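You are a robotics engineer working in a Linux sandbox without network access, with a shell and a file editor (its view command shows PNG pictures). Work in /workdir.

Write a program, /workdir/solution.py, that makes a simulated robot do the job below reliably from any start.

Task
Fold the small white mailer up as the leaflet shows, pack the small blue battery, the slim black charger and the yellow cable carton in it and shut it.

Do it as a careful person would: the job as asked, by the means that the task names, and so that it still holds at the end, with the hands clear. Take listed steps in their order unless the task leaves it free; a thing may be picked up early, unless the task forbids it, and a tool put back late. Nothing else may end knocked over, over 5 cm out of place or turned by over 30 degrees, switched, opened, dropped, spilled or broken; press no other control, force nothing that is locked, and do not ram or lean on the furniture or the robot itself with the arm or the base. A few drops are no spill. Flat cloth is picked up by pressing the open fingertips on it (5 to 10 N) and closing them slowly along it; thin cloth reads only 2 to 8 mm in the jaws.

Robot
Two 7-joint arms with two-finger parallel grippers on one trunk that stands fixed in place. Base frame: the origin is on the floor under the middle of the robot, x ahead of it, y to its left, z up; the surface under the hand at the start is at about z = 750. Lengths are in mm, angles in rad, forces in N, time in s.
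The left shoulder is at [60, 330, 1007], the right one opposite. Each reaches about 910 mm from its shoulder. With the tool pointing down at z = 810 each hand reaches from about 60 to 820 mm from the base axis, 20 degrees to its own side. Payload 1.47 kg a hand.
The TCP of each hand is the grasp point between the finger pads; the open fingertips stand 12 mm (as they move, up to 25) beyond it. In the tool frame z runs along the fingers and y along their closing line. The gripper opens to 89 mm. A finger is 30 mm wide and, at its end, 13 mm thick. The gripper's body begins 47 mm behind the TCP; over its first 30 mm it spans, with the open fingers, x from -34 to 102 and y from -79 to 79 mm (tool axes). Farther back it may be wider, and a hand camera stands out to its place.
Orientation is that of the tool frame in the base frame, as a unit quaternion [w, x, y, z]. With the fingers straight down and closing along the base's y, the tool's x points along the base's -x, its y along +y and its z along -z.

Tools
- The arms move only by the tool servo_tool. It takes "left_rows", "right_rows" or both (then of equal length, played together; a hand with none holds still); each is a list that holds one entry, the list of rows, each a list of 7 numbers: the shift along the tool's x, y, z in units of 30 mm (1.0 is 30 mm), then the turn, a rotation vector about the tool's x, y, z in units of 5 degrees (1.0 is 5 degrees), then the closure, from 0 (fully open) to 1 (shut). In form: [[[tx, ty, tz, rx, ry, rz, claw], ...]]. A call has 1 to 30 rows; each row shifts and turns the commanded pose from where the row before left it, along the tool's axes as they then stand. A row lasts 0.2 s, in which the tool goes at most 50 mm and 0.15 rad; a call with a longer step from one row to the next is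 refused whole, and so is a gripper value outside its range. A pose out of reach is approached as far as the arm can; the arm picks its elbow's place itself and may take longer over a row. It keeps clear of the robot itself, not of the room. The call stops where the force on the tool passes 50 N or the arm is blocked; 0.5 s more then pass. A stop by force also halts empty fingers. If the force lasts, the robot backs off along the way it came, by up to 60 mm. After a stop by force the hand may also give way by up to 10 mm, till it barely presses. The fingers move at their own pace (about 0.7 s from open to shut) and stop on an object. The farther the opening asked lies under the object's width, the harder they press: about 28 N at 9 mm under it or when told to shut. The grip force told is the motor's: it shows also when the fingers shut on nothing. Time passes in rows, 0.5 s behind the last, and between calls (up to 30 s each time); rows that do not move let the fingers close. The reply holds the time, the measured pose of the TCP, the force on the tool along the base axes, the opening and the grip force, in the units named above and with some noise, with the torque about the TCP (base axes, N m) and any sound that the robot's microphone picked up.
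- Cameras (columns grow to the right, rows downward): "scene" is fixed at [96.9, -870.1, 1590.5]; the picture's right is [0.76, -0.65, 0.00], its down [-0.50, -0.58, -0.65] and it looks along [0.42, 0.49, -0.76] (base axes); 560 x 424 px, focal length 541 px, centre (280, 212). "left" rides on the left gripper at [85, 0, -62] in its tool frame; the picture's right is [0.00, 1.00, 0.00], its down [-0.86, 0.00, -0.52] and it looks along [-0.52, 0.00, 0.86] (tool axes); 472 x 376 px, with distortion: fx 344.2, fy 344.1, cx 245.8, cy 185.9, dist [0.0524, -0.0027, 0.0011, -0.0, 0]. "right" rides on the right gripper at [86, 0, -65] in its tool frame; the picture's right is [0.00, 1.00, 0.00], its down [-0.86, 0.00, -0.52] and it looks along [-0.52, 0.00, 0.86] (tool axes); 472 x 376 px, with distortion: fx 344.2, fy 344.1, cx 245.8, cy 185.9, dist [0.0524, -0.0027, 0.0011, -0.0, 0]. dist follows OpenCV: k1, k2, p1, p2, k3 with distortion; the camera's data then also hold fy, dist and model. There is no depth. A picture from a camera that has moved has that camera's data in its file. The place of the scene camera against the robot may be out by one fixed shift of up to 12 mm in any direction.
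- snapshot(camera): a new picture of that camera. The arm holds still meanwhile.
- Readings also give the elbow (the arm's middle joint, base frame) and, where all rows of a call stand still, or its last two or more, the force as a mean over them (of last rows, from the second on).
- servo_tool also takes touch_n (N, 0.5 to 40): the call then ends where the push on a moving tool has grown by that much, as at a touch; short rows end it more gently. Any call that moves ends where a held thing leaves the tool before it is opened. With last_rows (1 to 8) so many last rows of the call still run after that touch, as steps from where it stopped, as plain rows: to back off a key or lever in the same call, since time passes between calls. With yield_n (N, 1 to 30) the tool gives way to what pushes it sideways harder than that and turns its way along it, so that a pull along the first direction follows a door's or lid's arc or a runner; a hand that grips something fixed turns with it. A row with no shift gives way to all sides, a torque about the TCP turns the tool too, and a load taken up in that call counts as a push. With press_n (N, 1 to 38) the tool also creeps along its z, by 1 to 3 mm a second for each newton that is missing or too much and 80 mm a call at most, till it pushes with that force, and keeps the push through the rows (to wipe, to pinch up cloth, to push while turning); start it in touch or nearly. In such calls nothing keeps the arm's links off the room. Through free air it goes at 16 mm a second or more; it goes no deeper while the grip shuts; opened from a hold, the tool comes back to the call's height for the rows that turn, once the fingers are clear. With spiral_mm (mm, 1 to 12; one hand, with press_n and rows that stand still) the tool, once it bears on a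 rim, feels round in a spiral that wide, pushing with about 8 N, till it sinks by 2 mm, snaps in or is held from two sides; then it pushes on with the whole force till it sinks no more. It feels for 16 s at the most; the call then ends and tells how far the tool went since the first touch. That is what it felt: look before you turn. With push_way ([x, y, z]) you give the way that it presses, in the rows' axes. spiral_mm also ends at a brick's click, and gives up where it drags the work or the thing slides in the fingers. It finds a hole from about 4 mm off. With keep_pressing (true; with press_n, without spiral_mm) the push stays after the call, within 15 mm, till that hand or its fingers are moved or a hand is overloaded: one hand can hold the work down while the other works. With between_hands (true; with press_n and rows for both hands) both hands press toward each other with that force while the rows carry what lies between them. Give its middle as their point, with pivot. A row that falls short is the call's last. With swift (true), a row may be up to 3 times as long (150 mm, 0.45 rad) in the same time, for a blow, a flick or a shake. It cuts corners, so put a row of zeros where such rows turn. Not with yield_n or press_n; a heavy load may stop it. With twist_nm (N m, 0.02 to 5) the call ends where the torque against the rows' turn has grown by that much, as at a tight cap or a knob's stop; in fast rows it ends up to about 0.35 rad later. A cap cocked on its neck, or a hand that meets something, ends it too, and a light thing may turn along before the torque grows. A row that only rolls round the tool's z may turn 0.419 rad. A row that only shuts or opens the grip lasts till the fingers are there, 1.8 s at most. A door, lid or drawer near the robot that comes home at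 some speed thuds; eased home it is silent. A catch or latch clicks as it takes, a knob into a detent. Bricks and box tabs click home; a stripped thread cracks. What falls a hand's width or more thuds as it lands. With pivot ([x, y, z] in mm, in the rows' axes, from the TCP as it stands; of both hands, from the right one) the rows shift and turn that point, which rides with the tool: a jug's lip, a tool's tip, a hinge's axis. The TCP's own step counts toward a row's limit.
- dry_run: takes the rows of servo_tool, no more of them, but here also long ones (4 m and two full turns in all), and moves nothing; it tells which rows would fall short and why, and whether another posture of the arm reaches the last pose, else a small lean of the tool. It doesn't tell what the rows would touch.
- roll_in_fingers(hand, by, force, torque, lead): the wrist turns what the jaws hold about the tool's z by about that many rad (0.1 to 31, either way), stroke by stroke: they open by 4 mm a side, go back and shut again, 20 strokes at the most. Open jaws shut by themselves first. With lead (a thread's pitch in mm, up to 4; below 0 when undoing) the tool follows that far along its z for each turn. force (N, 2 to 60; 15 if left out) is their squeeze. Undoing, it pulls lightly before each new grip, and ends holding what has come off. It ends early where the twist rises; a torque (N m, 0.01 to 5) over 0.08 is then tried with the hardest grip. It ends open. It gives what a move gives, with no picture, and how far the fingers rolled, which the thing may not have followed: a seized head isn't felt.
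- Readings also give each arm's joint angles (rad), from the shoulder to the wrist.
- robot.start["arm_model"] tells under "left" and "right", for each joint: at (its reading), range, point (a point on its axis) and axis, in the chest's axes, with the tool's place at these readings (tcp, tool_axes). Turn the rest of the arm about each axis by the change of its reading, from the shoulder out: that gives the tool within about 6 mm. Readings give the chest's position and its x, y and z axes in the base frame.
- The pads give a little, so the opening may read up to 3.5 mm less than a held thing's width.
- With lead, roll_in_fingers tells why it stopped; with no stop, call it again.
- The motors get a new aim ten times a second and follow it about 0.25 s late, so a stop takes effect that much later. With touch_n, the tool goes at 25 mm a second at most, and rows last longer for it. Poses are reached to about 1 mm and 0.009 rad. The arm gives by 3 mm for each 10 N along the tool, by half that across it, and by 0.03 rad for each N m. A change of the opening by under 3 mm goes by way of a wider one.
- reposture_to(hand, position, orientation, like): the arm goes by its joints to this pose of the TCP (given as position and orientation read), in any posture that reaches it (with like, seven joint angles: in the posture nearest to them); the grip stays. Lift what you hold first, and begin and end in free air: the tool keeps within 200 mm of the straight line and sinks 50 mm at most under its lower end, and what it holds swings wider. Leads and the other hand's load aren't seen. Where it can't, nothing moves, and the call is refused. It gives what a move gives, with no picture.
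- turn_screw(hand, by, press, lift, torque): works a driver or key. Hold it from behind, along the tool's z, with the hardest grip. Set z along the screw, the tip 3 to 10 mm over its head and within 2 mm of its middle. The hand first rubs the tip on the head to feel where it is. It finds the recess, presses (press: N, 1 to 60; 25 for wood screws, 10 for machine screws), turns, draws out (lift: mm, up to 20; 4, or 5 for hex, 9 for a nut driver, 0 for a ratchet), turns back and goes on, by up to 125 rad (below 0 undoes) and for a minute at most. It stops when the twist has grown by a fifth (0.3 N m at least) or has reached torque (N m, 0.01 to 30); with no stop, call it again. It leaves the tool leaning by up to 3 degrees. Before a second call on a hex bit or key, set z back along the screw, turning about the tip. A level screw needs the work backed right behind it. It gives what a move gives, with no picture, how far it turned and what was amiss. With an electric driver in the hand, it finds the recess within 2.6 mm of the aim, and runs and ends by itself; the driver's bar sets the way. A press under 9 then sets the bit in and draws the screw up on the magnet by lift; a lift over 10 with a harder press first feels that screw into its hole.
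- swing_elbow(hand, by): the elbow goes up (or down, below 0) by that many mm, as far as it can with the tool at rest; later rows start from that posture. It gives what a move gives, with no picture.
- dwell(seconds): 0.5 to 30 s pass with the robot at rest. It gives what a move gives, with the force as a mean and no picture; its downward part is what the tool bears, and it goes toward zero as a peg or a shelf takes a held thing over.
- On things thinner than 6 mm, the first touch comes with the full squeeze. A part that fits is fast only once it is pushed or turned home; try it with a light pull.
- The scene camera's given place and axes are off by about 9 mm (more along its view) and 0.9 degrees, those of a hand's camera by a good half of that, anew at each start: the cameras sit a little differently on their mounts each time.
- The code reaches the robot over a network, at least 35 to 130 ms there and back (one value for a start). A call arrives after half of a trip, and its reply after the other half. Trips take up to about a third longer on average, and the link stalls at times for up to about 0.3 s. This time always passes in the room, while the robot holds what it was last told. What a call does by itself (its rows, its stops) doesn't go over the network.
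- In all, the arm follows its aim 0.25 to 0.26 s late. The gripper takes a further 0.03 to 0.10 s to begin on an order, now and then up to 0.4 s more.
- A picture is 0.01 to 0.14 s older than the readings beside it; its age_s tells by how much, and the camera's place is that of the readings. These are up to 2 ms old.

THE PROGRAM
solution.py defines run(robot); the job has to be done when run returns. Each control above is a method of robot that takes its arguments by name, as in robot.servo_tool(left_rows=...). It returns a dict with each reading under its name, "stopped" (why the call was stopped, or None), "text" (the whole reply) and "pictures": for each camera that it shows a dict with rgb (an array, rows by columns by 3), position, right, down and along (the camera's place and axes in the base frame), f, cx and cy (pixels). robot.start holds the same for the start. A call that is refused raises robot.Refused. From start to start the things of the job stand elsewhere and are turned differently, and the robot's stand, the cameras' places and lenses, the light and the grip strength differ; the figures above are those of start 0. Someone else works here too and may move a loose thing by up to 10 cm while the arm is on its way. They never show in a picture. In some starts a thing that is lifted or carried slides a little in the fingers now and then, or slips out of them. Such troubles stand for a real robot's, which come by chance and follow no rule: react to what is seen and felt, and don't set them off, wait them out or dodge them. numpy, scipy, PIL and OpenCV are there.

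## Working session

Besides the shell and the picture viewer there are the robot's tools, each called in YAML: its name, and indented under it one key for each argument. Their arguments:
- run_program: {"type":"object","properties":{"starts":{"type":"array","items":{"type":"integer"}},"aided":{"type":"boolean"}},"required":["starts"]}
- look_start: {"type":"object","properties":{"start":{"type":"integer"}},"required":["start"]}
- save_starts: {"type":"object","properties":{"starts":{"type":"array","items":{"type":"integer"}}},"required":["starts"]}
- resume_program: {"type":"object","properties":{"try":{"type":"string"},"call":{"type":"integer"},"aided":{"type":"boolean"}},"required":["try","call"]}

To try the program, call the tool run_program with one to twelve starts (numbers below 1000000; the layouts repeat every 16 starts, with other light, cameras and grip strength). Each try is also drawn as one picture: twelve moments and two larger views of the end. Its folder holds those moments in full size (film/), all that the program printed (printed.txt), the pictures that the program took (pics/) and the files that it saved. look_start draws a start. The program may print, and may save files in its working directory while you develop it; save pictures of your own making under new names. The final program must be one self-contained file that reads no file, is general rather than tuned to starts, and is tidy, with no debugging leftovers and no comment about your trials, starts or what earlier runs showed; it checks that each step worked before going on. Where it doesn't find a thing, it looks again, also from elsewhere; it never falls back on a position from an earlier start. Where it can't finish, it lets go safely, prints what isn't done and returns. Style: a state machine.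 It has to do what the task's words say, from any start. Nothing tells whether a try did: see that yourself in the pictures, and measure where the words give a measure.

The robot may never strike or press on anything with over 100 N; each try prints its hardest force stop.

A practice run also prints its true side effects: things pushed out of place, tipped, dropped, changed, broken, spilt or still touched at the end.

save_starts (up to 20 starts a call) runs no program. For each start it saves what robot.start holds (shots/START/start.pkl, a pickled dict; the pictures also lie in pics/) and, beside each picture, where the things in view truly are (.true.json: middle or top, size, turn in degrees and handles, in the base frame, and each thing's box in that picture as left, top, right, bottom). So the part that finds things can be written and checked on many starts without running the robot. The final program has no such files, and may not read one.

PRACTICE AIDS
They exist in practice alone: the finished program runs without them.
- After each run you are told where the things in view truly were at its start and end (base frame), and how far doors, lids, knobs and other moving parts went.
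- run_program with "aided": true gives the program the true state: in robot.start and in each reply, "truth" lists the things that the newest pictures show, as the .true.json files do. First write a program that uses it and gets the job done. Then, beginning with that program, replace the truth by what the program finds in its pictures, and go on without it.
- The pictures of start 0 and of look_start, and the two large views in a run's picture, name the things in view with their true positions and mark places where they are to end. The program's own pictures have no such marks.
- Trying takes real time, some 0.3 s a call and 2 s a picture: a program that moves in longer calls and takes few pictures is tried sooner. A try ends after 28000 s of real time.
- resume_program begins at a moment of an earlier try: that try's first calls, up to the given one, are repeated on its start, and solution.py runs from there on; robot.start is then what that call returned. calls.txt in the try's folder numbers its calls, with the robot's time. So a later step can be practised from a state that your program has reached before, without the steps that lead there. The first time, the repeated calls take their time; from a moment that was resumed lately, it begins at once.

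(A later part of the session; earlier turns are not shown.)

run_program:
  starts: [80,87,92,93,95,97,99,102,105,107,110,116]

```text
start 80: the program ran to its end; ended at 673 s after 345 calls; force stops 0; side effects: none; picture: runs/078_start80/film.png
truly, at the start (base frame, mm): small white mailer middle [433.0, -15.0, 751.0], turned -122.0 degrees; small blue battery middle [664.0, 162.0, 759.0], turned 31.0 degrees; small white mailer inside top [436.0, -17.0, 753.0], turned -122.0 degrees; slim black charger middle [604.0, -228.0, 758.0], turned -109.0 degrees; yellow cable carton middle [686.0, -320.0, 758.0], turned 59.0 degrees; small white mailer left front ear middle [420.0, 120.0, 751.0], turned to -0.0 degrees (shut 90.0, open 0.0); small white mailer left outer wall middle [496.0, 87.0, 751.0], turned to -0.0 degrees (shut 90.0, open 0.0); small white mailer left wall top middle [515.0, 117.0, 751.0], turned to -0.0 degrees (shut 90.0, open 0.0); small white mailer left inner wall middle [533.0, 146.0, 751.0], turned to -0.0 degrees (shut 90.0, open 0.0); small white mailer right lid wing middle [519.0, -186.0, 751.0], turned to 0.0 degrees (shut 90.0, open 0.0); small white mailer front wall middle [362.0, 29.0, 751.0], turned to 0.0 degrees (shut 90.0, open 0.0); small white mailer left back ear middle [559.0, 33.0, 751.0], turned to 0.0 degrees (shut 90.0, open 0.0); small white mailer tuck flap middle [638.0, -143.0, 751.0], turned to -0.0 degrees (shut 90.0, open 0.0); small white mailer right back ear middle [445.0, -149.0, 751.0], turned to 0.0 degrees (shut 90.0, open 0.0); small white mailer lid middle [572.0, -102.0, 751.0], turned to -0.0 degrees (shut 90.0, open 0.0); small white mailer back wall middle [503.0, -59.0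, 751.0], turned to -0.0 degrees (shut 90.0, open 0.0)
truly, at the end (base frame, mm): small white mailer left wall top middle [382.0, 44.0, 815.0], turned to 84.9 degrees (shut 90.0, open 0.0); small white mailer left outer wall middle [382.0, 48.0, 783.0], turned to 89.6 degrees (shut 90.0, open 0.0); small white mailer left lid wing middle [386.0, 36.0, 789.0], turned to 90.4 degrees (shut 90.0, open 0.0); small white mailer left inner wall middle [382.0, 41.0, 784.0], turned to 94.4 degrees (shut 90.0, open 0.0); small white mailer left front ear middle [350.0, 44.0, 784.0], turned to 89.4 degrees (shut 90.0, open 0.0); small white mailer right wall top middle [382.0, -126.0, 814.0], turned to 93.4 degrees (shut 90.0, open 0.0); small white mailer lid middle [384.0, -41.0, 812.0], turned to 93.4 degrees (shut 90.0, open 0.0); small white mailer right outer wall middle [382.0, -129.0, 783.0], turned to 89.5 degrees (shut 90.0, open 0.0); small white mailer right lid wing middle [386.0, -118.0, 789.0], turned to 90.3 degrees (shut 90.0, open 0.0); small white mailer right front ear middle [350.0, -126.0, 784.0], turned to 89.4 degrees (shut 90.0, open 0.0); small white mailer right inner wall middle [382.0, -122.0, 783.0], turned to 86.0 degrees (shut 90.0, open 0.0); small white mailer back wall middle [434.0, -41.0, 783.0], turned to 89.3 degrees (shut 90.0, open 0.0); small white mailer tuck flap middle [334.0, -41.0, 782.0], turned to 85.9 degrees (shut 90.0, open 0.0); small white mailer front wall middle [328.0, -41.0, 783.0], turned to 84.6 degrees (shut 90.0, open 0.0); mailer leaflet middle [590.0, -623.0, 883.0], turned -96.0 degrees
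truly, parts that move: small white mailer left front ear turns from 90 (shut) to 0 (open) degrees: -0 at the start, -33.2 to 172 on the way, 89.4 at the end; small white mailer left outer wall turns from 90 (shut) to 0 (open) degrees: -0 at the start, -0 to 90.7 on the way, 89.6 at the end; small white mailer left wall top turns from 90 (shut) to 0 (open) degrees: -0 at the start, -0 to 94.3 on the way, 84.9 at the end; small white mailer left inner wall turns from 90 (shut) to 0 (open) degrees: -0 at the start, -0 to 108.8 on the way, 94.4 at the end; small white mailer right lid wing turns from 90 (shut) to 0 (open) degrees: 0 at the start, 0 to 172 on the way, 90.3 at the end; small white mailer front wall turns from 90 (shut) to 0 (open) degrees: 0 at the start, 0 to 148.9 on the way, 84.6 at the end; small white mailer left back ear turns from 90 (shut) to 0 (open) degrees: 0 at the start, -37.2 to 172 on the way, 89.4 at the end; small white mailer tuck flap turns from 90 (shut) to 0 (open) degrees: -0 at the start, -0.3 to 114.9 on the way, 85.9 at the end
The mailer is folded, packed and shut.

start 87: the program ran to its end; ended at 674 s after 342 calls; force stops 0; side effects: none; picture: runs/078_start87/film.png
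truly, at the start (base frame, mm): small white mailer middle [342.0, 128.0, 751.0], turned -119.0 degrees; small blue battery middle [525.0, 342.0, 759.0], turned 60.0 degrees; small white mailer inside top [346.0, 126.0, 753.0], turned -119.0 degrees; slim black charger middle [621.0, -92.0, 758.0], turned 51.0 degrees; yellow cable carton middle [520.0, -169.0, 758.0], turned -167.0 degrees; small white mailer left wall top middle [417.0, 264.0, 751.0], turned to -0.0 degrees (shut 90.0, open 0.0); small white mailer left inner wall middle [434.0, 294.0, 751.0], turned to -0.0 degrees (shut 90.0, open 0.0); small white mailer left outer wall middle [400.0, 233.0, 751.0], turned to -0.0 degrees (shut 90.0, open 0.0); small white mailer left back ear middle [466.0, 183.0, 751.0], turned to 0.0 degrees (shut 90.0, open 0.0); small white mailer left front ear middle [323.0, 262.0, 751.0], turned to -0.0 degrees (shut 90.0, open 0.0); small white mailer left lid wing middle [534.0, 136.0, 751.0], turned to 0.0 degrees (shut 90.0, open 0.0); small white mailer right lid wing middle [437.0, -39.0, 751.0], turned to 0.0 degrees (shut 90.0, open 0.0); small white mailer back wall middle [415.0, 88.0, 751.0], turned to -0.0 degrees (shut 90.0, open 0.0); small white mailer front wall middle [270.0, 169.0, 751.0], turned to 0.0 degrees (shut 90.0, open 0.0); small white mailer right back ear middle [361.0, -5.0, 751.0], turned to 0.0 degrees (shut 90.0, open 0.0); small white mailer right wall top middle [267.0, -7.0, 751.0], turned to -0.0 degrees (shut 90.0, open 0.0)
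truly, at the end (base frame, mm): small white mailer left wall top middle [379.0, 173.0, 815.0], turned to 86.6 degrees (shut 90.0, open 0.0); small white mailer left outer wall middle [379.0, 176.0, 783.0], turned to 89.5 degrees (shut 90.0, open 0.0); small white mailer left lid wing middle [383.0, 164.0, 789.0], turned to 90.6 degrees (shut 90.0, open 0.0); small white mailer left inner wall middle [379.0, 169.0, 784.0], turned to 92.7 degrees (shut 90.0, open 0.0); small white mailer left front ear middle [347.0, 173.0, 784.0], turned to 89.4 degrees (shut 90.0, open 0.0); small white mailer right wall top middle [376.0, 2.0, 814.0], turned to 91.0 degrees (shut 90.0, open 0.0); small white mailer lid middle [381.0, 88.0, 812.0], turned to 94.2 degrees (shut 90.0, open 0.0); small white mailer right outer wall middle [376.0, -1.0, 783.0], turned to 89.5 degrees (shut 90.0, open 0.0); small white mailer right lid wing middle [380.0, 11.0, 789.0], turned to 90.2 degrees (shut 90.0, open 0.0); small white mailer right back ear middle [405.0, 2.0, 782.0], turned to 89.4 degrees (shut 90.0, open 0.0); small white mailer right inner wall middle [376.0, 6.0, 784.0], turned to 88.3 degrees (shut 90.0, open 0.0); small white mailer right front ear middle [343.0, 3.0, 784.0], turned to 89.4 degrees (shut 90.0, open 0.0); small white mailer back wall middle [430.0, 87.0, 783.0], turned to 88.4 degrees (shut 90.0, open 0.0); small white mailer tuck flap middle [330.0, 89.0, 782.0], turned to 84.9 degrees (shut 90.0, open 0.0); small white mailer front wall middle [322.0, 89.0, 783.0], turned to 83.8 degrees (shut 90.0, open 0.0); mailer leaflet middle [541.0, -461.0, 883.0], turned -89.0 degrees
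truly, parts that move: small white mailer left wall top turns from 90 (shut) to 0 (open) degrees: -0 at the start, -0 to 90.6 on the way, 86.6 at the end; small white mailer left inner wall turns from 90 (shut) to 0 (open) degrees: -0 at the start, -0 to 105.8 on the way, 92.7 at the end; small white mailer left outer wall turns from 90 (shut) to 0 (open) degrees: -0 at the start, -0 to 90.8 on the way, 89.5 at the end; small white mailer left back ear turns from 90 (shut) to 0 (open) degrees: 0 at the start, -35.6 to 172 on the way, 89.4 at the end; small white mailer left front ear turns from 90 (shut) to 0 (open) degrees: -0 at the start, -0 to 172 on the way, 89.4 at the end; small white mailer left lid wing turns from 90 (shut) to 0 (open) degrees: 0 at the start, 0 to 172 on the way, 90.6 at the end; small white mailer right lid wing turns from 90 (shut) to 0 (open) degrees: 0 at the start, 0 to 172 on the way, 90.2 at the end; small white mailer back wall turns from 90 (shut) to 0 (open) degrees: -0 at the start, -0 to 151.4 on the way, 88.4 at the end
The mailer is folded, packed and shut.

start 92: the program ran to its end; ended at 669 s after 331 calls; force stops 0; side effects: none; picture: runs/078_start92/film.png
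truly, at the start (base frame, mm): small white mailer middle [432.0, 64.0, 751.0], turned -77.0 degrees; small blue battery middle [669.0, 242.0, 759.0], turned 46.0 degrees; small white mailer inside top [436.0, 65.0, 753.0], turned -77.0 degrees; slim black charger middle [610.0, -81.0, 758.0], turned 92.0 degrees; yellow cable carton middle [590.0, -194.0, 758.0], turned -111.0 degrees; small white mailer right inner wall middle [474.0, -120.0, 751.0], turned to -0.0 degrees (shut 90.0, open 0.0); small white mailer right wall top middle [466.0, -87.0, 751.0], turned to -0.0 degrees (shut 90.0, open 0.0); small white mailer right outer wall middle [458.0, -53.0, 751.0], turned to -0.0 degrees (shut 90.0, open 0.0); small white mailer right front ear middle [376.0, -59.0, 751.0], turned to -0.0 degrees (shut 90.0, open 0.0); small white mailer left wall top middle [398.0, 215.0, 751.0], turned to -0.0 degrees (shut 90.0, open 0.0); small white mailer left outer wall middle [405.0, 181.0, 751.0], turned to -0.0 degrees (shut 90.0, open 0.0); small white mailer left inner wall middle [390.0, 248.0, 751.0], turned to -0.0 degrees (shut 90.0, open 0.0); small white mailer left back ear middle [488.0, 187.0, 751.0], turned to 0.0 degrees (shut 90.0, open 0.0); small white mailer left front ear middle [329.0, 151.0, 751.0], turned to -0.0 degrees (shut 90.0, open 0.0); small white mailer right back ear middle [535.0, -23.0, 751.0], turned to 0.0 degrees (shut 90.0, open 0.0); small white mailer left lid wing middle [570.0, 198.0, 751.0], turned to 0.0 degrees (shut 90.0, open 0.0)
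truly, at the end (base frame, mm): small white mailer left wall top middle [391.0, 131.0, 815.0], turned to 87.3 degrees (shut 90.0, open 0.0); small white mailer left outer wall middle [391.0, 135.0, 783.0], turned to 89.5 degrees (shut 90.0, open 0.0); small white mailer left lid wing middle [394.0, 123.0, 789.0], turned to 89.7 degrees (shut 90.0, open 0.0); small white mailer left inner wall middle [391.0, 127.0, 784.0], turned to 92.0 degrees (shut 90.0, open 0.0); small white mailer left front ear middle [360.0, 132.0, 784.0], turned to 89.4 degrees (shut 90.0, open 0.0); small white mailer right wall top middle [386.0, -39.0, 814.0], turned to 93.8 degrees (shut 90.0, open 0.0); small white mailer lid middle [391.0, 46.0, 812.0], turned to 93.2 degrees (shut 90.0, open 0.0); small white mailer right outer wall middle [386.0, -42.0, 783.0], turned to 89.6 degrees (shut 90.0, open 0.0); small white mailer right lid wing middle [390.0, -31.0, 789.0], turned to 90.8 degrees (shut 90.0, open 0.0); small white mailer right front ear middle [354.0, -38.0, 784.0], turned to 89.4 degrees (shut 90.0, open 0.0); small white mailer right inner wall middle [386.0, -35.0, 783.0], turned to 85.5 degrees (shut 90.0, open 0.0); small white mailer back wall middle [440.0, 44.0, 783.0], turned to 89.4 degrees (shut 90.0, open 0.0); small white mailer tuck flap middle [341.0, 48.0, 782.0], turned to 86.0 degrees (shut 90.0, open 0.0); small white mailer front wall middle [334.0, 48.0, 783.0], turned to 84.7 degrees (shut 90.0, open 0.0); mailer leaflet middle [653.0, -492.0, 883.0], turned -98.0 degrees
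truly, parts that move: small white mailer right inner wall turns from 90 (shut) to 0 (open) degrees: -0 at the start, -0 to 108 on the way, 85.5 at the end; small white mailer right wall top turns from 90 (shut) to 0 (open) degrees: -0 at the start, -1.1 to 97 on the way, 93.8 at the end; small white mailer right outer wall turns from 90 (shut) to 0 (open) degrees: -0 at the start, -0 to 90.6 on the way, 89.6 at the end; small white mailer right front ear turns from 90 (shut) to 0 (open) degrees: -0 at the start, -32.4 to 172 on the way, 89.4 at the end; small white mailer left wall top turns from 90 (shut) to 0 (open) degrees: -0 at the start, -0 to 97.2 on the way, 87.3 at the end; small white mailer left outer wall turns from 90 (shut) to 0 (open) degrees: -0 at the start, -0 to 90.5 on the way, 89.5 at the end; small white mailer left inner wall turns from 90 (shut) to 0 (open) degrees: -0 at the start, -0 to 108 on the way, 92 at the end; small white mailer left back ear turns from 90 (shut) to 0 (open) degrees: 0 at the start, -46.4 to 172 on the way, 89.4 at the end
The mailer is folded, packed and shut.

start 93: the program ran to its end; ended at 700 s after 358 calls; force stops 0; side effects: none; picture: runs/078_start93/film.png
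truly, at the start (base frame, mm): small white mailer middle [457.0, -38.0, 751.0], turned 162.0 degrees; small blue battery middle [528.0, 151.0, 759.0], turned 45.0 degrees; small white mailer inside top [456.0, -41.0, 753.0], turned 162.0 degrees; slim black charger middle [645.0, -216.0, 758.0], turned -44.0 degrees; yellow cable carton middle [636.0, -340.0, 758.0], turned -56.0 degrees; small white mailer lid middle [408.0, -194.0, 751.0], turned to -0.0 degrees (shut 90.0, open 0.0); small white mailer tuck flap middle [384.0, -268.0, 751.0], turned to -0.0 degrees (shut 90.0, open 0.0); small white mailer left lid wing middle [503.0, -225.0, 751.0], turned to 0.0 degrees (shut 90.0, open 0.0); small white mailer back wall middle [432.0, -117.0, 751.0], turned to -0.0 degrees (shut 90.0, open 0.0); small white mailer right lid wing middle [312.0, -164.0, 751.0], turned to 0.0 degrees (shut 90.0, open 0.0); small white mailer left back ear middle [535.0, -148.0, 751.0], turned to 0.0 degrees (shut 90.0, open 0.0); small white mailer right back ear middle [330.0, -83.0, 751.0], turned to 0.0 degrees (shut 90.0, open 0.0); small white mailer right front ear middle [380.0, 73.0, 751.0], turned to -0.0 degrees (shut 90.0, open 0.0); small white mailer right outer wall middle [343.0, -1.0, 751.0], turned to -0.0 degrees (shut 90.0, open 0.0); small white mailer right wall top middle [310.0, 9.0, 751.0], turned to -0.0 degrees (shut 90.0, open 0.0); small white mailer front wall middle [482.0, 41.0, 751.0], turned to 0.0 degrees (shut 90.0, open 0.0)
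truly, at the end (base frame, mm): small white mailer left wall top middle [380.0, 43.0, 815.0], turned to 89.4 degrees (shut 90.0, open 0.0); small white mailer left outer wall middle [380.0, 46.0, 783.0], turned to 89.6 degrees (shut 90.0, open 0.0); small white mailer left lid wing middle [382.0, 35.0, 789.0], turned to 89.9 degrees (shut 90.0, open 0.0); small white mailer left front ear middle [348.0, 43.0, 784.0], turned to 89.4 degrees (shut 90.0, open 0.0); small white mailer right wall top middle [379.0, -127.0, 814.0], turned to 92.3 degrees (shut 90.0, open 0.0); small white mailer lid middle [380.0, -42.0, 812.0], turned to 92.2 degrees (shut 90.0, open 0.0); small white mailer right outer wall middle [379.0, -131.0, 783.0], turned to 89.6 degrees (shut 90.0, open 0.0); small white mailer right lid wing middle [381.0, -119.0, 789.0], turned to 90.8 degrees (shut 90.0, open 0.0); small white mailer right inner wall middle [379.0, -124.0, 784.0], turned to 87.0 degrees (shut 90.0, open 0.0); small white mailer right front ear middle [347.0, -127.0, 784.0], turned to 89.4 degrees (shut 90.0, open 0.0); small white mailer back wall middle [430.0, -43.0, 783.0], turned to 90.4 degrees (shut 90.0, open 0.0); small white mailer tuck flap middle [331.0, -42.0, 782.0], turned to 87.2 degrees (shut 90.0, open 0.0); small white mailer front wall middle [325.0, -42.0, 783.0], turned to 84.4 degrees (shut 90.0, open 0.0); mailer leaflet middle [544.0, -620.0, 883.0], turned -90.0 degrees
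truly, parts that move: small white mailer lid turns from 90 (shut) to 0 (open) degrees: -0 at the start, -7.6 to 92.2 on the way, 92.2 at the end; small white mailer tuck flap turns from 90 (shut) to 0 (open) degrees: -0 at the start, -1.2 to 114.5 on the way, 87.2 at the end; small white mailer left lid wing turns from 90 (shut) to 0 (open) degrees: 0 at the start, 0 to 172 on the way, 89.9 at the end; small white mailer back wall turns from 90 (shut) to 0 (open) degrees: -0 at the start, -0 to 153.3 on the way, 90.4 at the end; small white mailer right lid wing turns from 90 (shut) to 0 (open) degrees: 0 at the start, 0 to 172 on the way, 90.8 at the end; small white mailer left back ear turns from 90 (shut) to 0 (open) degrees: 0 at the start, -43.5 to 172 on the way, 89.4 at the end; small white mailer right back ear turns from 90 (shut) to 0 (open) degrees: 0 at the start, -43.5 to 172 on the way, 89.4 at the end; small white mailer right front ear turns from 90 (shut) to 0 (open) degrees: -0 at the start, -27.2 to 172 on the way, 89.4 at the end
The mailer is folded, packed and shut.

start 95: the program ran to its end; ended at 730 s after 364 calls; force stops 0; side effects: none; picture: runs/078_start95/film.png
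truly, at the start (base frame, mm): small white mailer middle [478.0, 22.0, 751.0], turned -81.0 degrees; small blue battery middle [532.0, 260.0, 759.0], turned 156.0 degrees; small white mailer inside top [482.0, 23.0, 753.0], turned -81.0 degrees; slim black charger middle [591.0, -328.0, 758.0], turned 149.0 degrees; yellow cable carton middle [651.0, -177.0, 758.0], turned -46.0 degrees; small white mailer right inner wall middle [506.0, -164.0, 752.0], turned to 0.0 degrees (shut 90.0, open 0.0); small white mailer right wall top middle [501.0, -131.0, 752.0], turned to 0.0 degrees (shut 90.0, open 0.0); small white mailer left outer wall middle [459.0, 141.0, 752.0], turned to 0.0 degrees (shut 90.0, open 0.0); small white mailer left wall top middle [454.0, 175.0, 752.0], turned to 0.0 degrees (shut 90.0, open 0.0); small white mailer left front ear middle [381.0, 116.0, 751.0], turned to 0.0 degrees (shut 90.0, open 0.0); small white mailer right outer wall middle [496.0, -96.0, 752.0], turned to 0.0 degrees (shut 90.0, open 0.0); small white mailer left inner wall middle [449.0, 209.0, 752.0], turned to 0.0 degrees (shut 90.0, open 0.0); small white mailer left back ear middle [542.0, 141.0, 751.0], turned to 0.0 degrees (shut 90.0, open 0.0); small white mailer right back ear middle [575.0, -72.0, 751.0], turned to 0.0 degrees (shut 90.0, open 0.0); small white mailer right front ear middle [413.0, -97.0, 751.0], turned to 0.0 degrees (shut 90.0, open 0.0); small white mailer front wall middle [396.0, 10.0, 751.0], turned to 0.0 degrees (shut 90.0, open 0.0)
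truly, at the end (base frame, mm): small white mailer left wall top middle [379.0, 86.0, 815.0], turned to 89.0 degrees (shut 90.0, open 0.0); small white mailer left outer wall middle [379.0, 90.0, 783.0], turned to 89.5 degrees (shut 90.0, open 0.0); small white mailer left lid wing middle [382.0, 78.0, 789.0], turned to 90.3 degrees (shut 90.0, open 0.0); small white mailer left inner wall middle [379.0, 83.0, 784.0], turned to 90.3 degrees (shut 90.0, open 0.0); small white mailer left front ear middle [347.0, 88.0, 784.0], turned to 89.4 degrees (shut 90.0, open 0.0); small white mailer right wall top middle [373.0, -84.0, 814.0], turned to 92.4 degrees (shut 90.0, open 0.0); small white mailer lid middle [378.0, 1.0, 812.0], turned to 92.9 degrees (shut 90.0, open 0.0); small white mailer right outer wall middle [373.0, -87.0, 783.0], turned to 89.5 degrees (shut 90.0, open 0.0); small white mailer right lid wing middle [376.0, -76.0, 789.0], turned to 90.4 degrees (shut 90.0, open 0.0); small white mailer right front ear middle [341.0, -83.0, 784.0], turned to 89.4 degrees (shut 90.0, open 0.0); small white mailer right inner wall middle [373.0, -80.0, 784.0], turned to 86.9 degrees (shut 90.0, open 0.0); small white mailer back wall middle [428.0, -1.0, 783.0], turned to 89.7 degrees (shut 90.0, open 0.0); small white mailer tuck flap middle [328.0, 3.0, 782.0], turned to 86.4 degrees (shut 90.0, open 0.0); small white mailer front wall middle [321.0, 3.0, 783.0], turned to 84.3 degrees (shut 90.0, open 0.0)
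truly, parts that move: small white mailer right inner wall turns from 90 (shut) to 0 (open) degrees: 0 at the start, -0.1 to 108.3 on the way, 86.9 at the end; small white mailer right wall top turns from 90 (shut) to 0 (open) degrees: 0 at the start, -1.1 to 96.5 on the way, 92.4 at the end; small white mailer left outer wall turns from 90 (shut) to 0 (open) degrees: 0 at the start, 0 to 90.4 on the way, 89.5 at the end; small white mailer left wall top turns from 90 (shut) to 0 (open) degrees: 0 at the start, -1.4 to 97.3 on the way, 89 at the end; small white mailer left front ear turns from 90 (shut) to 0 (open) degrees: 0 at the start, -29.2 to 172 on the way, 89.4 at the end; small white mailer right outer wall turns from 90 (shut) to 0 (open) degrees: 0 at the start, -0.2 to 90.5 on the way, 89.5 at the end; small white mailer left inner wall turns from 90 (shut) to 0 (open) degrees: 0 at the start, -0.4 to 108.6 on the way, 90.3 at the end; small white mailer left back ear turns from 90 (shut) to 0 (open) degrees: 0 at the start, -47.8 to 172 on the way, 89.4 at the end
Trouble in "pack the cable carton": the arm stopped (stopped (right hand): the held thing left the tool; the commanded pose is now the measured one)
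The mailer is folded, packed and shut.

start 97: the program ran to its end; ended at 723 s after 359 calls; force stops 0; side effects: none; picture: runs/078_start97/film.png
truly, at the start (base frame, mm): small white mailer middle [592.0, -20.0, 751.0], turned 159.0 degrees; small blue battery middle [719.0, 205.0, 759.0], turned -171.0 degrees; small white mailer inside top [591.0, -24.0, 753.0], turned 159.0 degrees; slim black charger middle [636.0, -304.0, 758.0], turned 56.0 degrees; yellow cable carton middle [799.0, -206.0, 758.0], turned -159.0 degrees; small white mailer tuck flap middle [507.0, -247.0, 751.0], turned to -0.0 degrees (shut 90.0, open 0.0); small white mailer lid middle [534.0, -174.0, 751.0], turned to -0.0 degrees (shut 90.0, open 0.0); small white mailer right lid wing middle [440.0, -138.0, 751.0], turned to 0.0 degrees (shut 90.0, open 0.0); small white mailer left lid wing middle [628.0, -209.0, 751.0], turned to 0.0 degrees (shut 90.0, open 0.0); small white mailer back wall middle [563.0, -98.0, 751.0], turned to -0.0 degrees (shut 90.0, open 0.0); small white mailer right back ear middle [463.0, -58.0, 751.0], turned to 0.0 degrees (shut 90.0, open 0.0); small white mailer left back ear middle [664.0, -135.0, 751.0], turned to 0.0 degrees (shut 90.0, open 0.0); small white mailer right inner wall middle [416.0, 47.0, 751.0], turned to -0.0 degrees (shut 90.0, open 0.0); small white mailer right wall top middle [448.0, 35.0, 751.0], turned to -0.0 degrees (shut 90.0, open 0.0); small white mailer right outer wall middle [480.0, 22.0, 751.0], turned to -0.0 degrees (shut 90.0, open 0.0); small white mailer right front ear middle [521.0, 94.0, 751.0], turned to -0.0 degrees (shut 90.0, open 0.0)
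truly, at the end (base frame, mm): slim black charger middle [443.0, 69.0, 761.0], turned 90.0 degrees; small white mailer left wall top middle [439.0, 100.0, 815.0], turned to 85.2 degrees (shut 90.0, open 0.0); small white mailer left outer wall middle [439.0, 103.0, 783.0], turned to 89.6 degrees (shut 90.0, open 0.0); small white mailer left lid wing middle [442.0, 92.0, 789.0], turned to 89.8 degrees (shut 90.0, open 0.0); small white mailer left inner wall middle [438.0, 96.0, 784.0], turned to 94.2 degrees (shut 90.0, open 0.0); small white mailer left front ear middle [406.0, 100.0, 784.0], turned to 89.4 degrees (shut 90.0, open 0.0); small white mailer right wall top middle [438.0, -71.0, 815.0], turned to 90.4 degrees (shut 90.0, open 0.0); small white mailer lid middle [441.0, 14.0, 812.0], turned to 93.6 degrees (shut 90.0, open 0.0); small white mailer right outer wall middle [438.0, -74.0, 783.0], turned to 89.5 degrees (shut 90.0, open 0.0); small white mailer right lid wing middle [442.0, -62.0, 789.0], turned to 90.7 degrees (shut 90.0, open 0.0); small white mailer right inner wall middle [438.0, -67.0, 784.0], turned to 88.9 degrees (shut 90.0, open 0.0); small white mailer right front ear middle [406.0, -71.0, 784.0], turned to 89.5 degrees (shut 90.0, open 0.0); small white mailer back wall middle [490.0, 14.0, 783.0], turned to 89.0 degrees (shut 90.0, open 0.0); small white mailer tuck flap middle [391.0, 15.0, 782.0], turned to 85.6 degrees (shut 90.0, open 0.0); small white mailer front wall middle [383.0, 15.0, 782.0], turned to 83.7 degrees (shut 90.0, open 0.0)
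truly, parts that move: small white mailer tuck flap turns from 90 (shut) to 0 (open) degrees: -0 at the start, -0 to 113.6 on the way, 85.6 at the end; small white mailer lid turns from 90 (shut) to 0 (open) degrees: -0 at the start, -5.8 to 93.7 on the way, 93.6 at the end; small white mailer right lid wing turns from 90 (shut) to 0 (open) degrees: 0 at the start, 0 to 172 on the way, 90.7 at the end; small white mailer left lid wing turns from 90 (shut) to 0 (open) degrees: 0 at the start, 0 to 172 on the way, 89.8 at the end; small white mailer back wall turns from 90 (shut) to 0 (open) degrees: -0 at the start, -0 to 154.5 on the way, 89 at the end; small white mailer right back ear turns from 90 (shut) to 0 (open) degrees: 0 at the start, -47.8 to 172 on the way, 89.4 at the end; small white mailer left back ear turns from 90 (shut) to 0 (open) degrees: 0 at the start, -47.8 to 172 on the way, 89.4 at the end; small white mailer right inner wall turns from 90 (shut) to 0 (open) degrees: -0 at the start, -0.1 to 108.8 on the way, 88.9 at the end
Trouble in "pack the cable carton": there was nothing under the fingers
The mailer is folded, packed and shut.

start 99: the program ran to its end; ended at 749 s after 368 calls; force stops 0; side effects: none; picture: runs/078_start99/film.png
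truly, at the start (base frame, mm): small white mailer middle [473.0, -58.0, 751.0], turned -69.0 degrees; small blue battery middle [569.0, 198.0, 759.0], turned -42.0 degrees; small white mailer inside top [477.0, -56.0, 753.0], turned -69.0 degrees; slim black charger middle [677.0, -167.0, 758.0], turned -6.0 degrees; yellow cable carton middle [684.0, -325.0, 758.0], turned -42.0 degrees; small white mailer left inner wall middle [404.0, 118.0, 751.0], turned to -0.0 degrees (shut 90.0, open 0.0); small white mailer left wall top middle [417.0, 86.0, 751.0], turned to -0.0 degrees (shut 90.0, open 0.0); small white mailer left outer wall middle [429.0, 54.0, 751.0], turned to -0.0 degrees (shut 90.0, open 0.0); small white mailer left back ear middle [510.0, 72.0, 751.0], turned to 0.0 degrees (shut 90.0, open 0.0); small white mailer left front ear middle [358.0, 13.0, 751.0], turned to -0.0 degrees (shut 90.0, open 0.0); small white mailer left lid wing middle [590.0, 95.0, 751.0], turned to 0.0 degrees (shut 90.0, open 0.0); small white mailer right front ear middle [436.0, -188.0, 751.0], turned to -0.0 degrees (shut 90.0, open 0.0); small white mailer back wall middle [551.0, -27.0, 751.0], turned to -0.0 degrees (shut 90.0, open 0.0); small white mailer right outer wall middle [517.0, -170.0, 751.0], turned to -0.0 degrees (shut 90.0, open 0.0); small white mailer right wall top middle [530.0, -202.0, 751.0], turned to -0.0 degrees (shut 90.0, open 0.0); small white mailer front wall middle [396.0, -88.0, 751.0], turned to 0.0 degrees (shut 90.0, open 0.0)
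truly, at the end (base frame, mm): small white mailer left wall top middle [381.0, 39.0, 815.0], turned to 85.3 degrees (shut 90.0, open 0.0); small white mailer left outer wall middle [381.0, 42.0, 783.0], turned to 89.6 degrees (shut 90.0, open 0.0); small white mailer left lid wing middle [384.0, 31.0, 789.0], turned to 90.0 degrees (shut 90.0, open 0.0); small white mailer left inner wall middle [381.0, 35.0, 784.0], turned to 94.1 degrees (shut 90.0, open 0.0); small white mailer left front ear middle [349.0, 39.0, 784.0], turned to 89.4 degrees (shut 90.0, open 0.0); small white mailer right wall top middle [381.0, -131.0, 815.0], turned to 89.5 degrees (shut 90.0, open 0.0); small white mailer lid middle [383.0, -46.0, 812.0], turned to 93.3 degrees (shut 90.0, open 0.0); small white mailer right outer wall middle [381.0, -135.0, 783.0], turned to 89.5 degrees (shut 90.0, open 0.0); small white mailer right lid wing middle [384.0, -123.0, 789.0], turned to 90.2 degrees (shut 90.0, open 0.0); small white mailer right front ear middle [348.0, -131.0, 784.0], turned to 89.4 degrees (shut 90.0, open 0.0); small white mailer right inner wall middle [381.0, -128.0, 784.0], turned to 89.8 degrees (shut 90.0, open 0.0); small white mailer back wall middle [433.0, -46.0, 783.0], turned to 89.3 degrees (shut 90.0, open 0.0); small white mailer tuck flap middle [333.0, -46.0, 782.0], turned to 85.9 degrees (shut 90.0, open 0.0); small white mailer front wall middle [326.0, -46.0, 782.0], turned to 83.6 degrees (shut 90.0, open 0.0); mailer leaflet middle [601.0, -613.0, 883.0], turned -95.0 degrees
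truly, parts that move: small white mailer left inner wall turns from 90 (shut) to 0 (open) degrees: -0 at the start, -0 to 109.4 on the way, 94.1 at the end; small white mailer left wall top turns from 90 (shut) to 0 (open) degrees: -0 at the start, -0 to 97 on the way, 85.3 at the end; small white mailer left outer wall turns from 90 (shut) to 0 (open) degrees: -0 at the start, -0 to 90.7 on the way, 89.6 at the end; small white mailer left back ear turns from 90 (shut) to 0 (open) degrees: 0 at the start, -43.6 to 172 on the way, 89.4 at the end; small white mailer left front ear turns from 90 (shut) to 0 (open) degrees: -0 at the start, -0 to 172 on the way, 89.4 at the end; small white mailer left lid wing turns from 90 (shut) to 0 (open) degrees: 0 at the start, 0 to 172 on the way, 90 at the end; small white mailer right front ear turns from 90 (shut) to 0 (open) degrees: -0 at the start, -0.1 to 172 on the way, 89.4 at the end; small white mailer back wall turns from 90 (shut) to 0 (open) degrees: -0 at the start, -0 to 153.5 on the way, 89.3 at the end
Trouble in "fold the right side": the mailer is not where it was
The mailer is folded, packed and shut.

start 102: the program ran to its end; ended at 694 s after 334 calls; force stops 0; side effects: none; picture: runs/078_start102/film.png
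truly, at the start (base frame, mm): small white mailer middle [571.0, 96.0, 751.0], turned -50.0 degrees; small blue battery middle [681.0, 348.0, 759.0], turned 177.0 degrees; small white mailer inside top [574.0, 98.0, 753.0], turned -50.0 degrees; slim black charger middle [795.0, -64.0, 758.0], turned -29.0 degrees; yellow cable carton middle [789.0, -208.0, 758.0], turned -32.0 degrees; small white mailer left wall top middle [471.0, 214.0, 751.0], turned to -0.0 degrees (shut 90.0, open 0.0); small white mailer left front ear middle [439.0, 125.0, 751.0], turned to -0.0 degrees (shut 90.0, open 0.0); small white mailer left inner wall middle [449.0, 240.0, 751.0], turned to -0.0 degrees (shut 90.0, open 0.0); small white mailer left outer wall middle [493.0, 187.0, 751.0], turned to -0.0 degrees (shut 90.0, open 0.0); small white mailer left back ear middle [564.0, 230.0, 751.0], turned to 0.0 degrees (shut 90.0, open 0.0); small white mailer front wall middle [508.0, 42.0, 751.0], turned to 0.0 degrees (shut 90.0, open 0.0); small white mailer back wall middle [635.0, 149.0, 751.0], turned to -0.0 degrees (shut 90.0, open 0.0); small white mailer right front ear middle [578.0, -39.0, 751.0], turned to -0.0 degrees (shut 90.0, open 0.0); small white mailer left lid wing middle [632.0, 278.0, 751.0], turned to 0.0 degrees (shut 90.0, open 0.0); small white mailer lid middle [697.0, 202.0, 751.0], turned to -0.0 degrees (shut 90.0, open 0.0); small white mailer right outer wall middle [649.0, 4.0, 751.0], turned to -0.0 degrees (shut 90.0, open 0.0)
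truly, at the end (base frame, mm): small white mailer left wall top middle [459.0, 161.0, 815.0], turned to 88.4 degrees (shut 90.0, open 0.0); small white mailer left outer wall middle [459.0, 164.0, 783.0], turned to 89.5 degrees (shut 90.0, open 0.0); small white mailer left lid wing middle [464.0, 153.0, 789.0], turned to 89.9 degrees (shut 90.0, open 0.0); small white mailer left inner wall middle [459.0, 157.0, 784.0], turned to 90.9 degrees (shut 90.0, open 0.0); small white mailer left front ear middle [427.0, 161.0, 784.0], turned to 89.4 degrees (shut 90.0, open 0.0); small white mailer right wall top middle [458.0, -9.0, 814.0], turned to 91.6 degrees (shut 90.0, open 0.0); small white mailer lid middle [462.0, 76.0, 812.0], turned to 94.0 degrees (shut 90.0, open 0.0); small white mailer right outer wall middle [458.0, -13.0, 783.0], turned to 89.5 degrees (shut 90.0, open 0.0); small white mailer right lid wing middle [463.0, -1.0, 789.0], turned to 90.4 degrees (shut 90.0, open 0.0); small white mailer right front ear middle [426.0, -9.0, 784.0], turned to 89.4 degrees (shut 90.0, open 0.0); small white mailer right inner wall middle [458.0, -6.0, 784.0], turned to 87.8 degrees (shut 90.0, open 0.0); small white mailer right back ear middle [488.0, -10.0, 782.0], turned to 89.4 degrees (shut 90.0, open 0.0); small white mailer back wall middle [511.0, 75.0, 783.0], turned to 88.6 degrees (shut 90.0, open 0.0); small white mailer tuck flap middle [411.0, 76.0, 782.0], turned to 85.2 degrees (shut 90.0, open 0.0); small white mailer front wall middle [404.0, 76.0, 783.0], turned to 84.2 degrees (shut 90.0, open 0.0)
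truly, parts that move: small white mailer left wall top turns from 90 (shut) to 0 (open) degrees: -0 at the start, -0 to 95.3 on the way, 88.4 at the end; small white mailer left front ear turns from 90 (shut) to 0 (open) degrees: -0 at the start, -29.6 to 172 on the way, 89.4 at the end; small white mailer left inner wall turns from 90 (shut) to 0 (open) degrees: -0 at the start, -0 to 101.3 on the way, 90.9 at the end; small white mailer left outer wall turns from 90 (shut) to 0 (open) degrees: -0 at the start, -0 to 90.7 on the way, 89.5 at the end; small white mailer left back ear turns from 90 (shut) to 0 (open) degrees: 0 at the start, -36 to 172 on the way, 89.4 at the end; small white mailer front wall turns from 90 (shut) to 0 (open) degrees: 0 at the start, 0 to 147.9 on the way, 84.2 at the end; small white mailer back wall turns from 90 (shut) to 0 (open) degrees: -0 at the start, -0 to 151.3 on the way, 88.6 at the end; small white mailer right front ear turns from 90 (shut) to 0 (open) degrees: -0 at the start, -29.6 to 172 on the way, 89.4 at the end
The mailer is folded, packed and shut.

start 105: the program ran to its end; ended at 822 s after 375 calls; force stops 0; side effects: none; picture: runs/078_start105/film.png
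truly, at the start (base frame, mm): small white mailer middle [613.0, 115.0, 751.0], turned 3.0 degrees; small blue battery middle [635.0, 436.0, 759.0], turned 129.0 degrees; small white mailer inside top [613.0, 119.0, 753.0], turned 3.0 degrees; slim black charger middle [742.0, -61.0, 758.0], turned -30.0 degrees; yellow cable carton middle [733.0, -169.0, 758.0], turned 28.0 degrees; small white mailer left lid wing middle [504.0, 273.0, 751.0], turned to 0.0 degrees (shut 90.0, open 0.0); small white mailer left back ear middle [501.0, 190.0, 751.0], turned to 0.0 degrees (shut 90.0, open 0.0); small white mailer lid middle [603.0, 280.0, 751.0], turned to -0.0 degrees (shut 90.0, open 0.0); small white mailer left wall top middle [459.0, 106.0, 751.0], turned to -0.0 degrees (shut 90.0, open 0.0); small white mailer back wall middle [608.0, 198.0, 751.0], turned to -0.0 degrees (shut 90.0, open 0.0); small white mailer left outer wall middle [494.0, 108.0, 751.0], turned to -0.0 degrees (shut 90.0, open 0.0); small white mailer tuck flap middle [599.0, 357.0, 751.0], turned to -0.0 degrees (shut 90.0, open 0.0); small white mailer left inner wall middle [425.0, 104.0, 751.0], turned to -0.0 degrees (shut 90.0, open 0.0); small white mailer right lid wing middle [703.0, 285.0, 751.0], turned to 0.0 degrees (shut 90.0, open 0.0); small white mailer left front ear middle [511.0, 28.0, 751.0], turned to -0.0 degrees (shut 90.0, open 0.0); small white mailer right back ear middle [716.0, 203.0, 751.0], turned to 0.0 degrees (shut 90.0, open 0.0)
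truly, at the end (base frame, mm): small white mailer left wall top middle [447.0, 176.0, 815.0], turned to 89.1 degrees (shut 90.0, open 0.0); small white mailer left outer wall middle [447.0, 179.0, 783.0], turned to 89.5 degrees (shut 90.0, open 0.0); small white mailer left lid wing middle [451.0, 167.0, 789.0], turned to 90.7 degrees (shut 90.0, open 0.0); small white mailer left inner wall middle [447.0, 172.0, 784.0], turned to 90.2 degrees (shut 90.0, open 0.0); small white mailer left front ear middle [416.0, 175.0, 783.0], turned to 89.4 degrees (shut 90.0, open 0.0); small white mailer right wall top middle [449.0, 5.0, 814.0], turned to 94.6 degrees (shut 90.0, open 0.0); small white mailer lid middle [450.0, 91.0, 812.0], turned to 93.2 degrees (shut 90.0, open 0.0); small white mailer right outer wall middle [449.0, 2.0, 783.0], turned to 89.6 degrees (shut 90.0, open 0.0); small white mailer right lid wing middle [452.0, 14.0, 789.0], turned to 90.3 degrees (shut 90.0, open 0.0); small white mailer right front ear middle [417.0, 5.0, 783.0], turned to 89.4 degrees (shut 90.0, open 0.0); small white mailer right inner wall middle [449.0, 9.0, 783.0], turned to 84.8 degrees (shut 90.0, open 0.0); small white mailer back wall middle [500.0, 91.0, 783.0], turned to 89.4 degrees (shut 90.0, open 0.0); small white mailer tuck flap middle [400.0, 90.0, 782.0], turned to 86.1 degrees (shut 90.0, open 0.0); small white mailer front wall middle [394.0, 90.0, 783.0], turned to 84.9 degrees (shut 90.0, open 0.0); mailer leaflet middle [689.0, -444.0, 883.0], turned -88.0 degrees
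truly, parts that move: small white mailer left lid wing turns from 90 (shut) to 0 (open) degrees: 0 at the start, 0 to 172 on the way, 90.7 at the end; small white mailer left back ear turns from 90 (shut) to 0 (open) degrees: 0 at the start, -38.2 to 172 on the way, 89.4 at the end; small white mailer lid turns from 90 (shut) to 0 (open) degrees: -0 at the start, -7 to 93.3 on the way, 93.2 at the end; small white mailer left wall top turns from 90 (shut) to 0 (open) degrees: -0 at the start, -0 to 95.6 on the way, 89.1 at the end; small white mailer back wall turns from 90 (shut) to 0 (open) degrees: -0 at the start, -0 to 151.8 on the way, 89.4 at the end; small white mailer left outer wall turns from 90 (shut) to 0 (open) degrees: -0 at the start, -0 to 90.7 on the way, 89.5 at the end; small white mailer tuck flap turns from 90 (shut) to 0 (open) degrees: -0 at the start, -0 to 113.7 on the way, 86.1 at the end; small white mailer left inner wall turns from 90 (shut) to 0 (open) degrees: -0 at the start, -0 to 106.4 on the way, 90.2 at the end
Trouble in "pack the charger": there was nothing under the fingers
Trouble in "pack the charger": the arm stopped (out of reach)
The mailer is folded, packed and shut.

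start 107: the program ran to its end; ended at 690 s after 335 calls; force stops 0; side effects: none; picture: runs/078_start107/film.png
truly, at the start (base frame, mm): small white mailer middle [580.0, -80.0, 751.0], turned -83.0 degrees; small blue battery middle [708.0, 208.0, 759.0], turned 17.0 degrees; small white mailer inside top [584.0, -79.0, 753.0], turned -83.0 degrees; slim black charger middle [728.0, -272.0, 758.0], turned -133.0 degrees; small white mailer left front ear middle [485.0, 17.0, 751.0], turned to -0.0 degrees (shut 90.0, open 0.0); small white mailer left inner wall middle [555.0, 108.0, 751.0], turned to -0.0 degrees (shut 90.0, open 0.0); small white mailer left wall top middle [560.0, 74.0, 751.0], turned to -0.0 degrees (shut 90.0, open 0.0); small white mailer left outer wall middle [564.0, 39.0, 751.0], turned to -0.0 degrees (shut 90.0, open 0.0); small white mailer front wall middle [498.0, -90.0, 751.0], turned to 0.0 degrees (shut 90.0, open 0.0); small white mailer left back ear middle [647.0, 37.0, 751.0], turned to 0.0 degrees (shut 90.0, open 0.0); small white mailer back wall middle [662.0, -69.0, 751.0], turned to -0.0 degrees (shut 90.0, open 0.0); small white mailer left lid wing middle [730.0, 41.0, 751.0], turned to 0.0 degrees (shut 90.0, open 0.0); small white mailer right front ear middle [512.0, -197.0, 751.0], turned to -0.0 degrees (shut 90.0, open 0.0); small white mailer right outer wall middle [595.0, -199.0, 751.0], turned to -0.0 degrees (shut 90.0, open 0.0); small white mailer lid middle [743.0, -59.0, 751.0], turned to -0.0 degrees (shut 90.0, open 0.0); mailer leaflet middle [695.0, -655.0, 883.0], turned -90.0 degrees
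truly, at the end (base frame, mm): small white mailer left wall top middle [439.0, 105.0, 815.0], turned to 86.3 degrees (shut 90.0, open 0.0); small white mailer left outer wall middle [439.0, 109.0, 783.0], turned to 89.5 degrees (shut 90.0, open 0.0); small white mailer left lid wing middle [444.0, 97.0, 789.0], turned to 89.9 degrees (shut 90.0, open 0.0); small white mailer left inner wall middle [439.0, 102.0, 784.0], turned to 93.1 degrees (shut 90.0, open 0.0); small white mailer left front ear middle [407.0, 104.0, 784.0], turned to 89.4 degrees (shut 90.0, open 0.0); small white mailer right wall top middle [447.0, -65.0, 814.0], turned to 92.1 degrees (shut 90.0, open 0.0); small white mailer lid middle [446.0, 20.0, 812.0], turned to 93.7 degrees (shut 90.0, open 0.0); small white mailer right outer wall middle [448.0, -68.0, 783.0], turned to 89.5 degrees (shut 90.0, open 0.0); small white mailer right lid wing middle [451.0, -56.0, 789.0], turned to 90.5 degrees (shut 90.0, open 0.0); small white mailer right inner wall middle [447.0, -61.0, 784.0], turned to 87.3 degrees (shut 90.0, open 0.0); small white mailer right front ear middle [415.0, -66.0, 784.0], turned to 89.4 degrees (shut 90.0, open 0.0); small white mailer back wall middle [495.0, 23.0, 783.0], turned to 88.9 degrees (shut 90.0, open 0.0); small white mailer tuck flap middle [396.0, 18.0, 782.0], turned to 85.5 degrees (shut 90.0, open 0.0); small white mailer front wall middle [389.0, 18.0, 783.0], turned to 84.3 degrees (shut 90.0, open 0.0)
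truly, parts that move: small white mailer left front ear turns from 90 (shut) to 0 (open) degrees: -0 at the start, -0.1 to 172 on the way, 89.4 at the end; small white mailer left inner wall turns from 90 (shut) to 0 (open) degrees: -0 at the start, -0 to 101.9 on the way, 93.1 at the end; small white mailer left wall top turns from 90 (shut) to 0 (open) degrees: -0 at the start, -0 to 95 on the way, 86.3 at the end; small white mailer left outer wall turns from 90 (shut) to 0 (open) degrees: -0 at the start, -0 to 90.7 on the way, 89.5 at the end; small white mailer front wall turns from 90 (shut) to 0 (open) degrees: 0 at the start, 0 to 134 on the way, 84.3 at the end; small white mailer left back ear turns from 90 (shut) to 0 (open) degrees: 0 at the start, -41.6 to 172 on the way, 89.4 at the end; small white mailer back wall turns from 90 (shut) to 0 (open) degrees: -0 at the start, -0 to 152.9 on the way, 88.9 at the end; small white mailer left lid wing turns from 90 (shut) to 0 (open) degrees: 0 at the start, 0 to 172 on the way, 89.9 at the end
The mailer is folded, packed and shut.

start 110: the program ran to its end; ended at 753 s after 388 calls; force stops 0; side effects: none; picture: runs/078_start110/film.png
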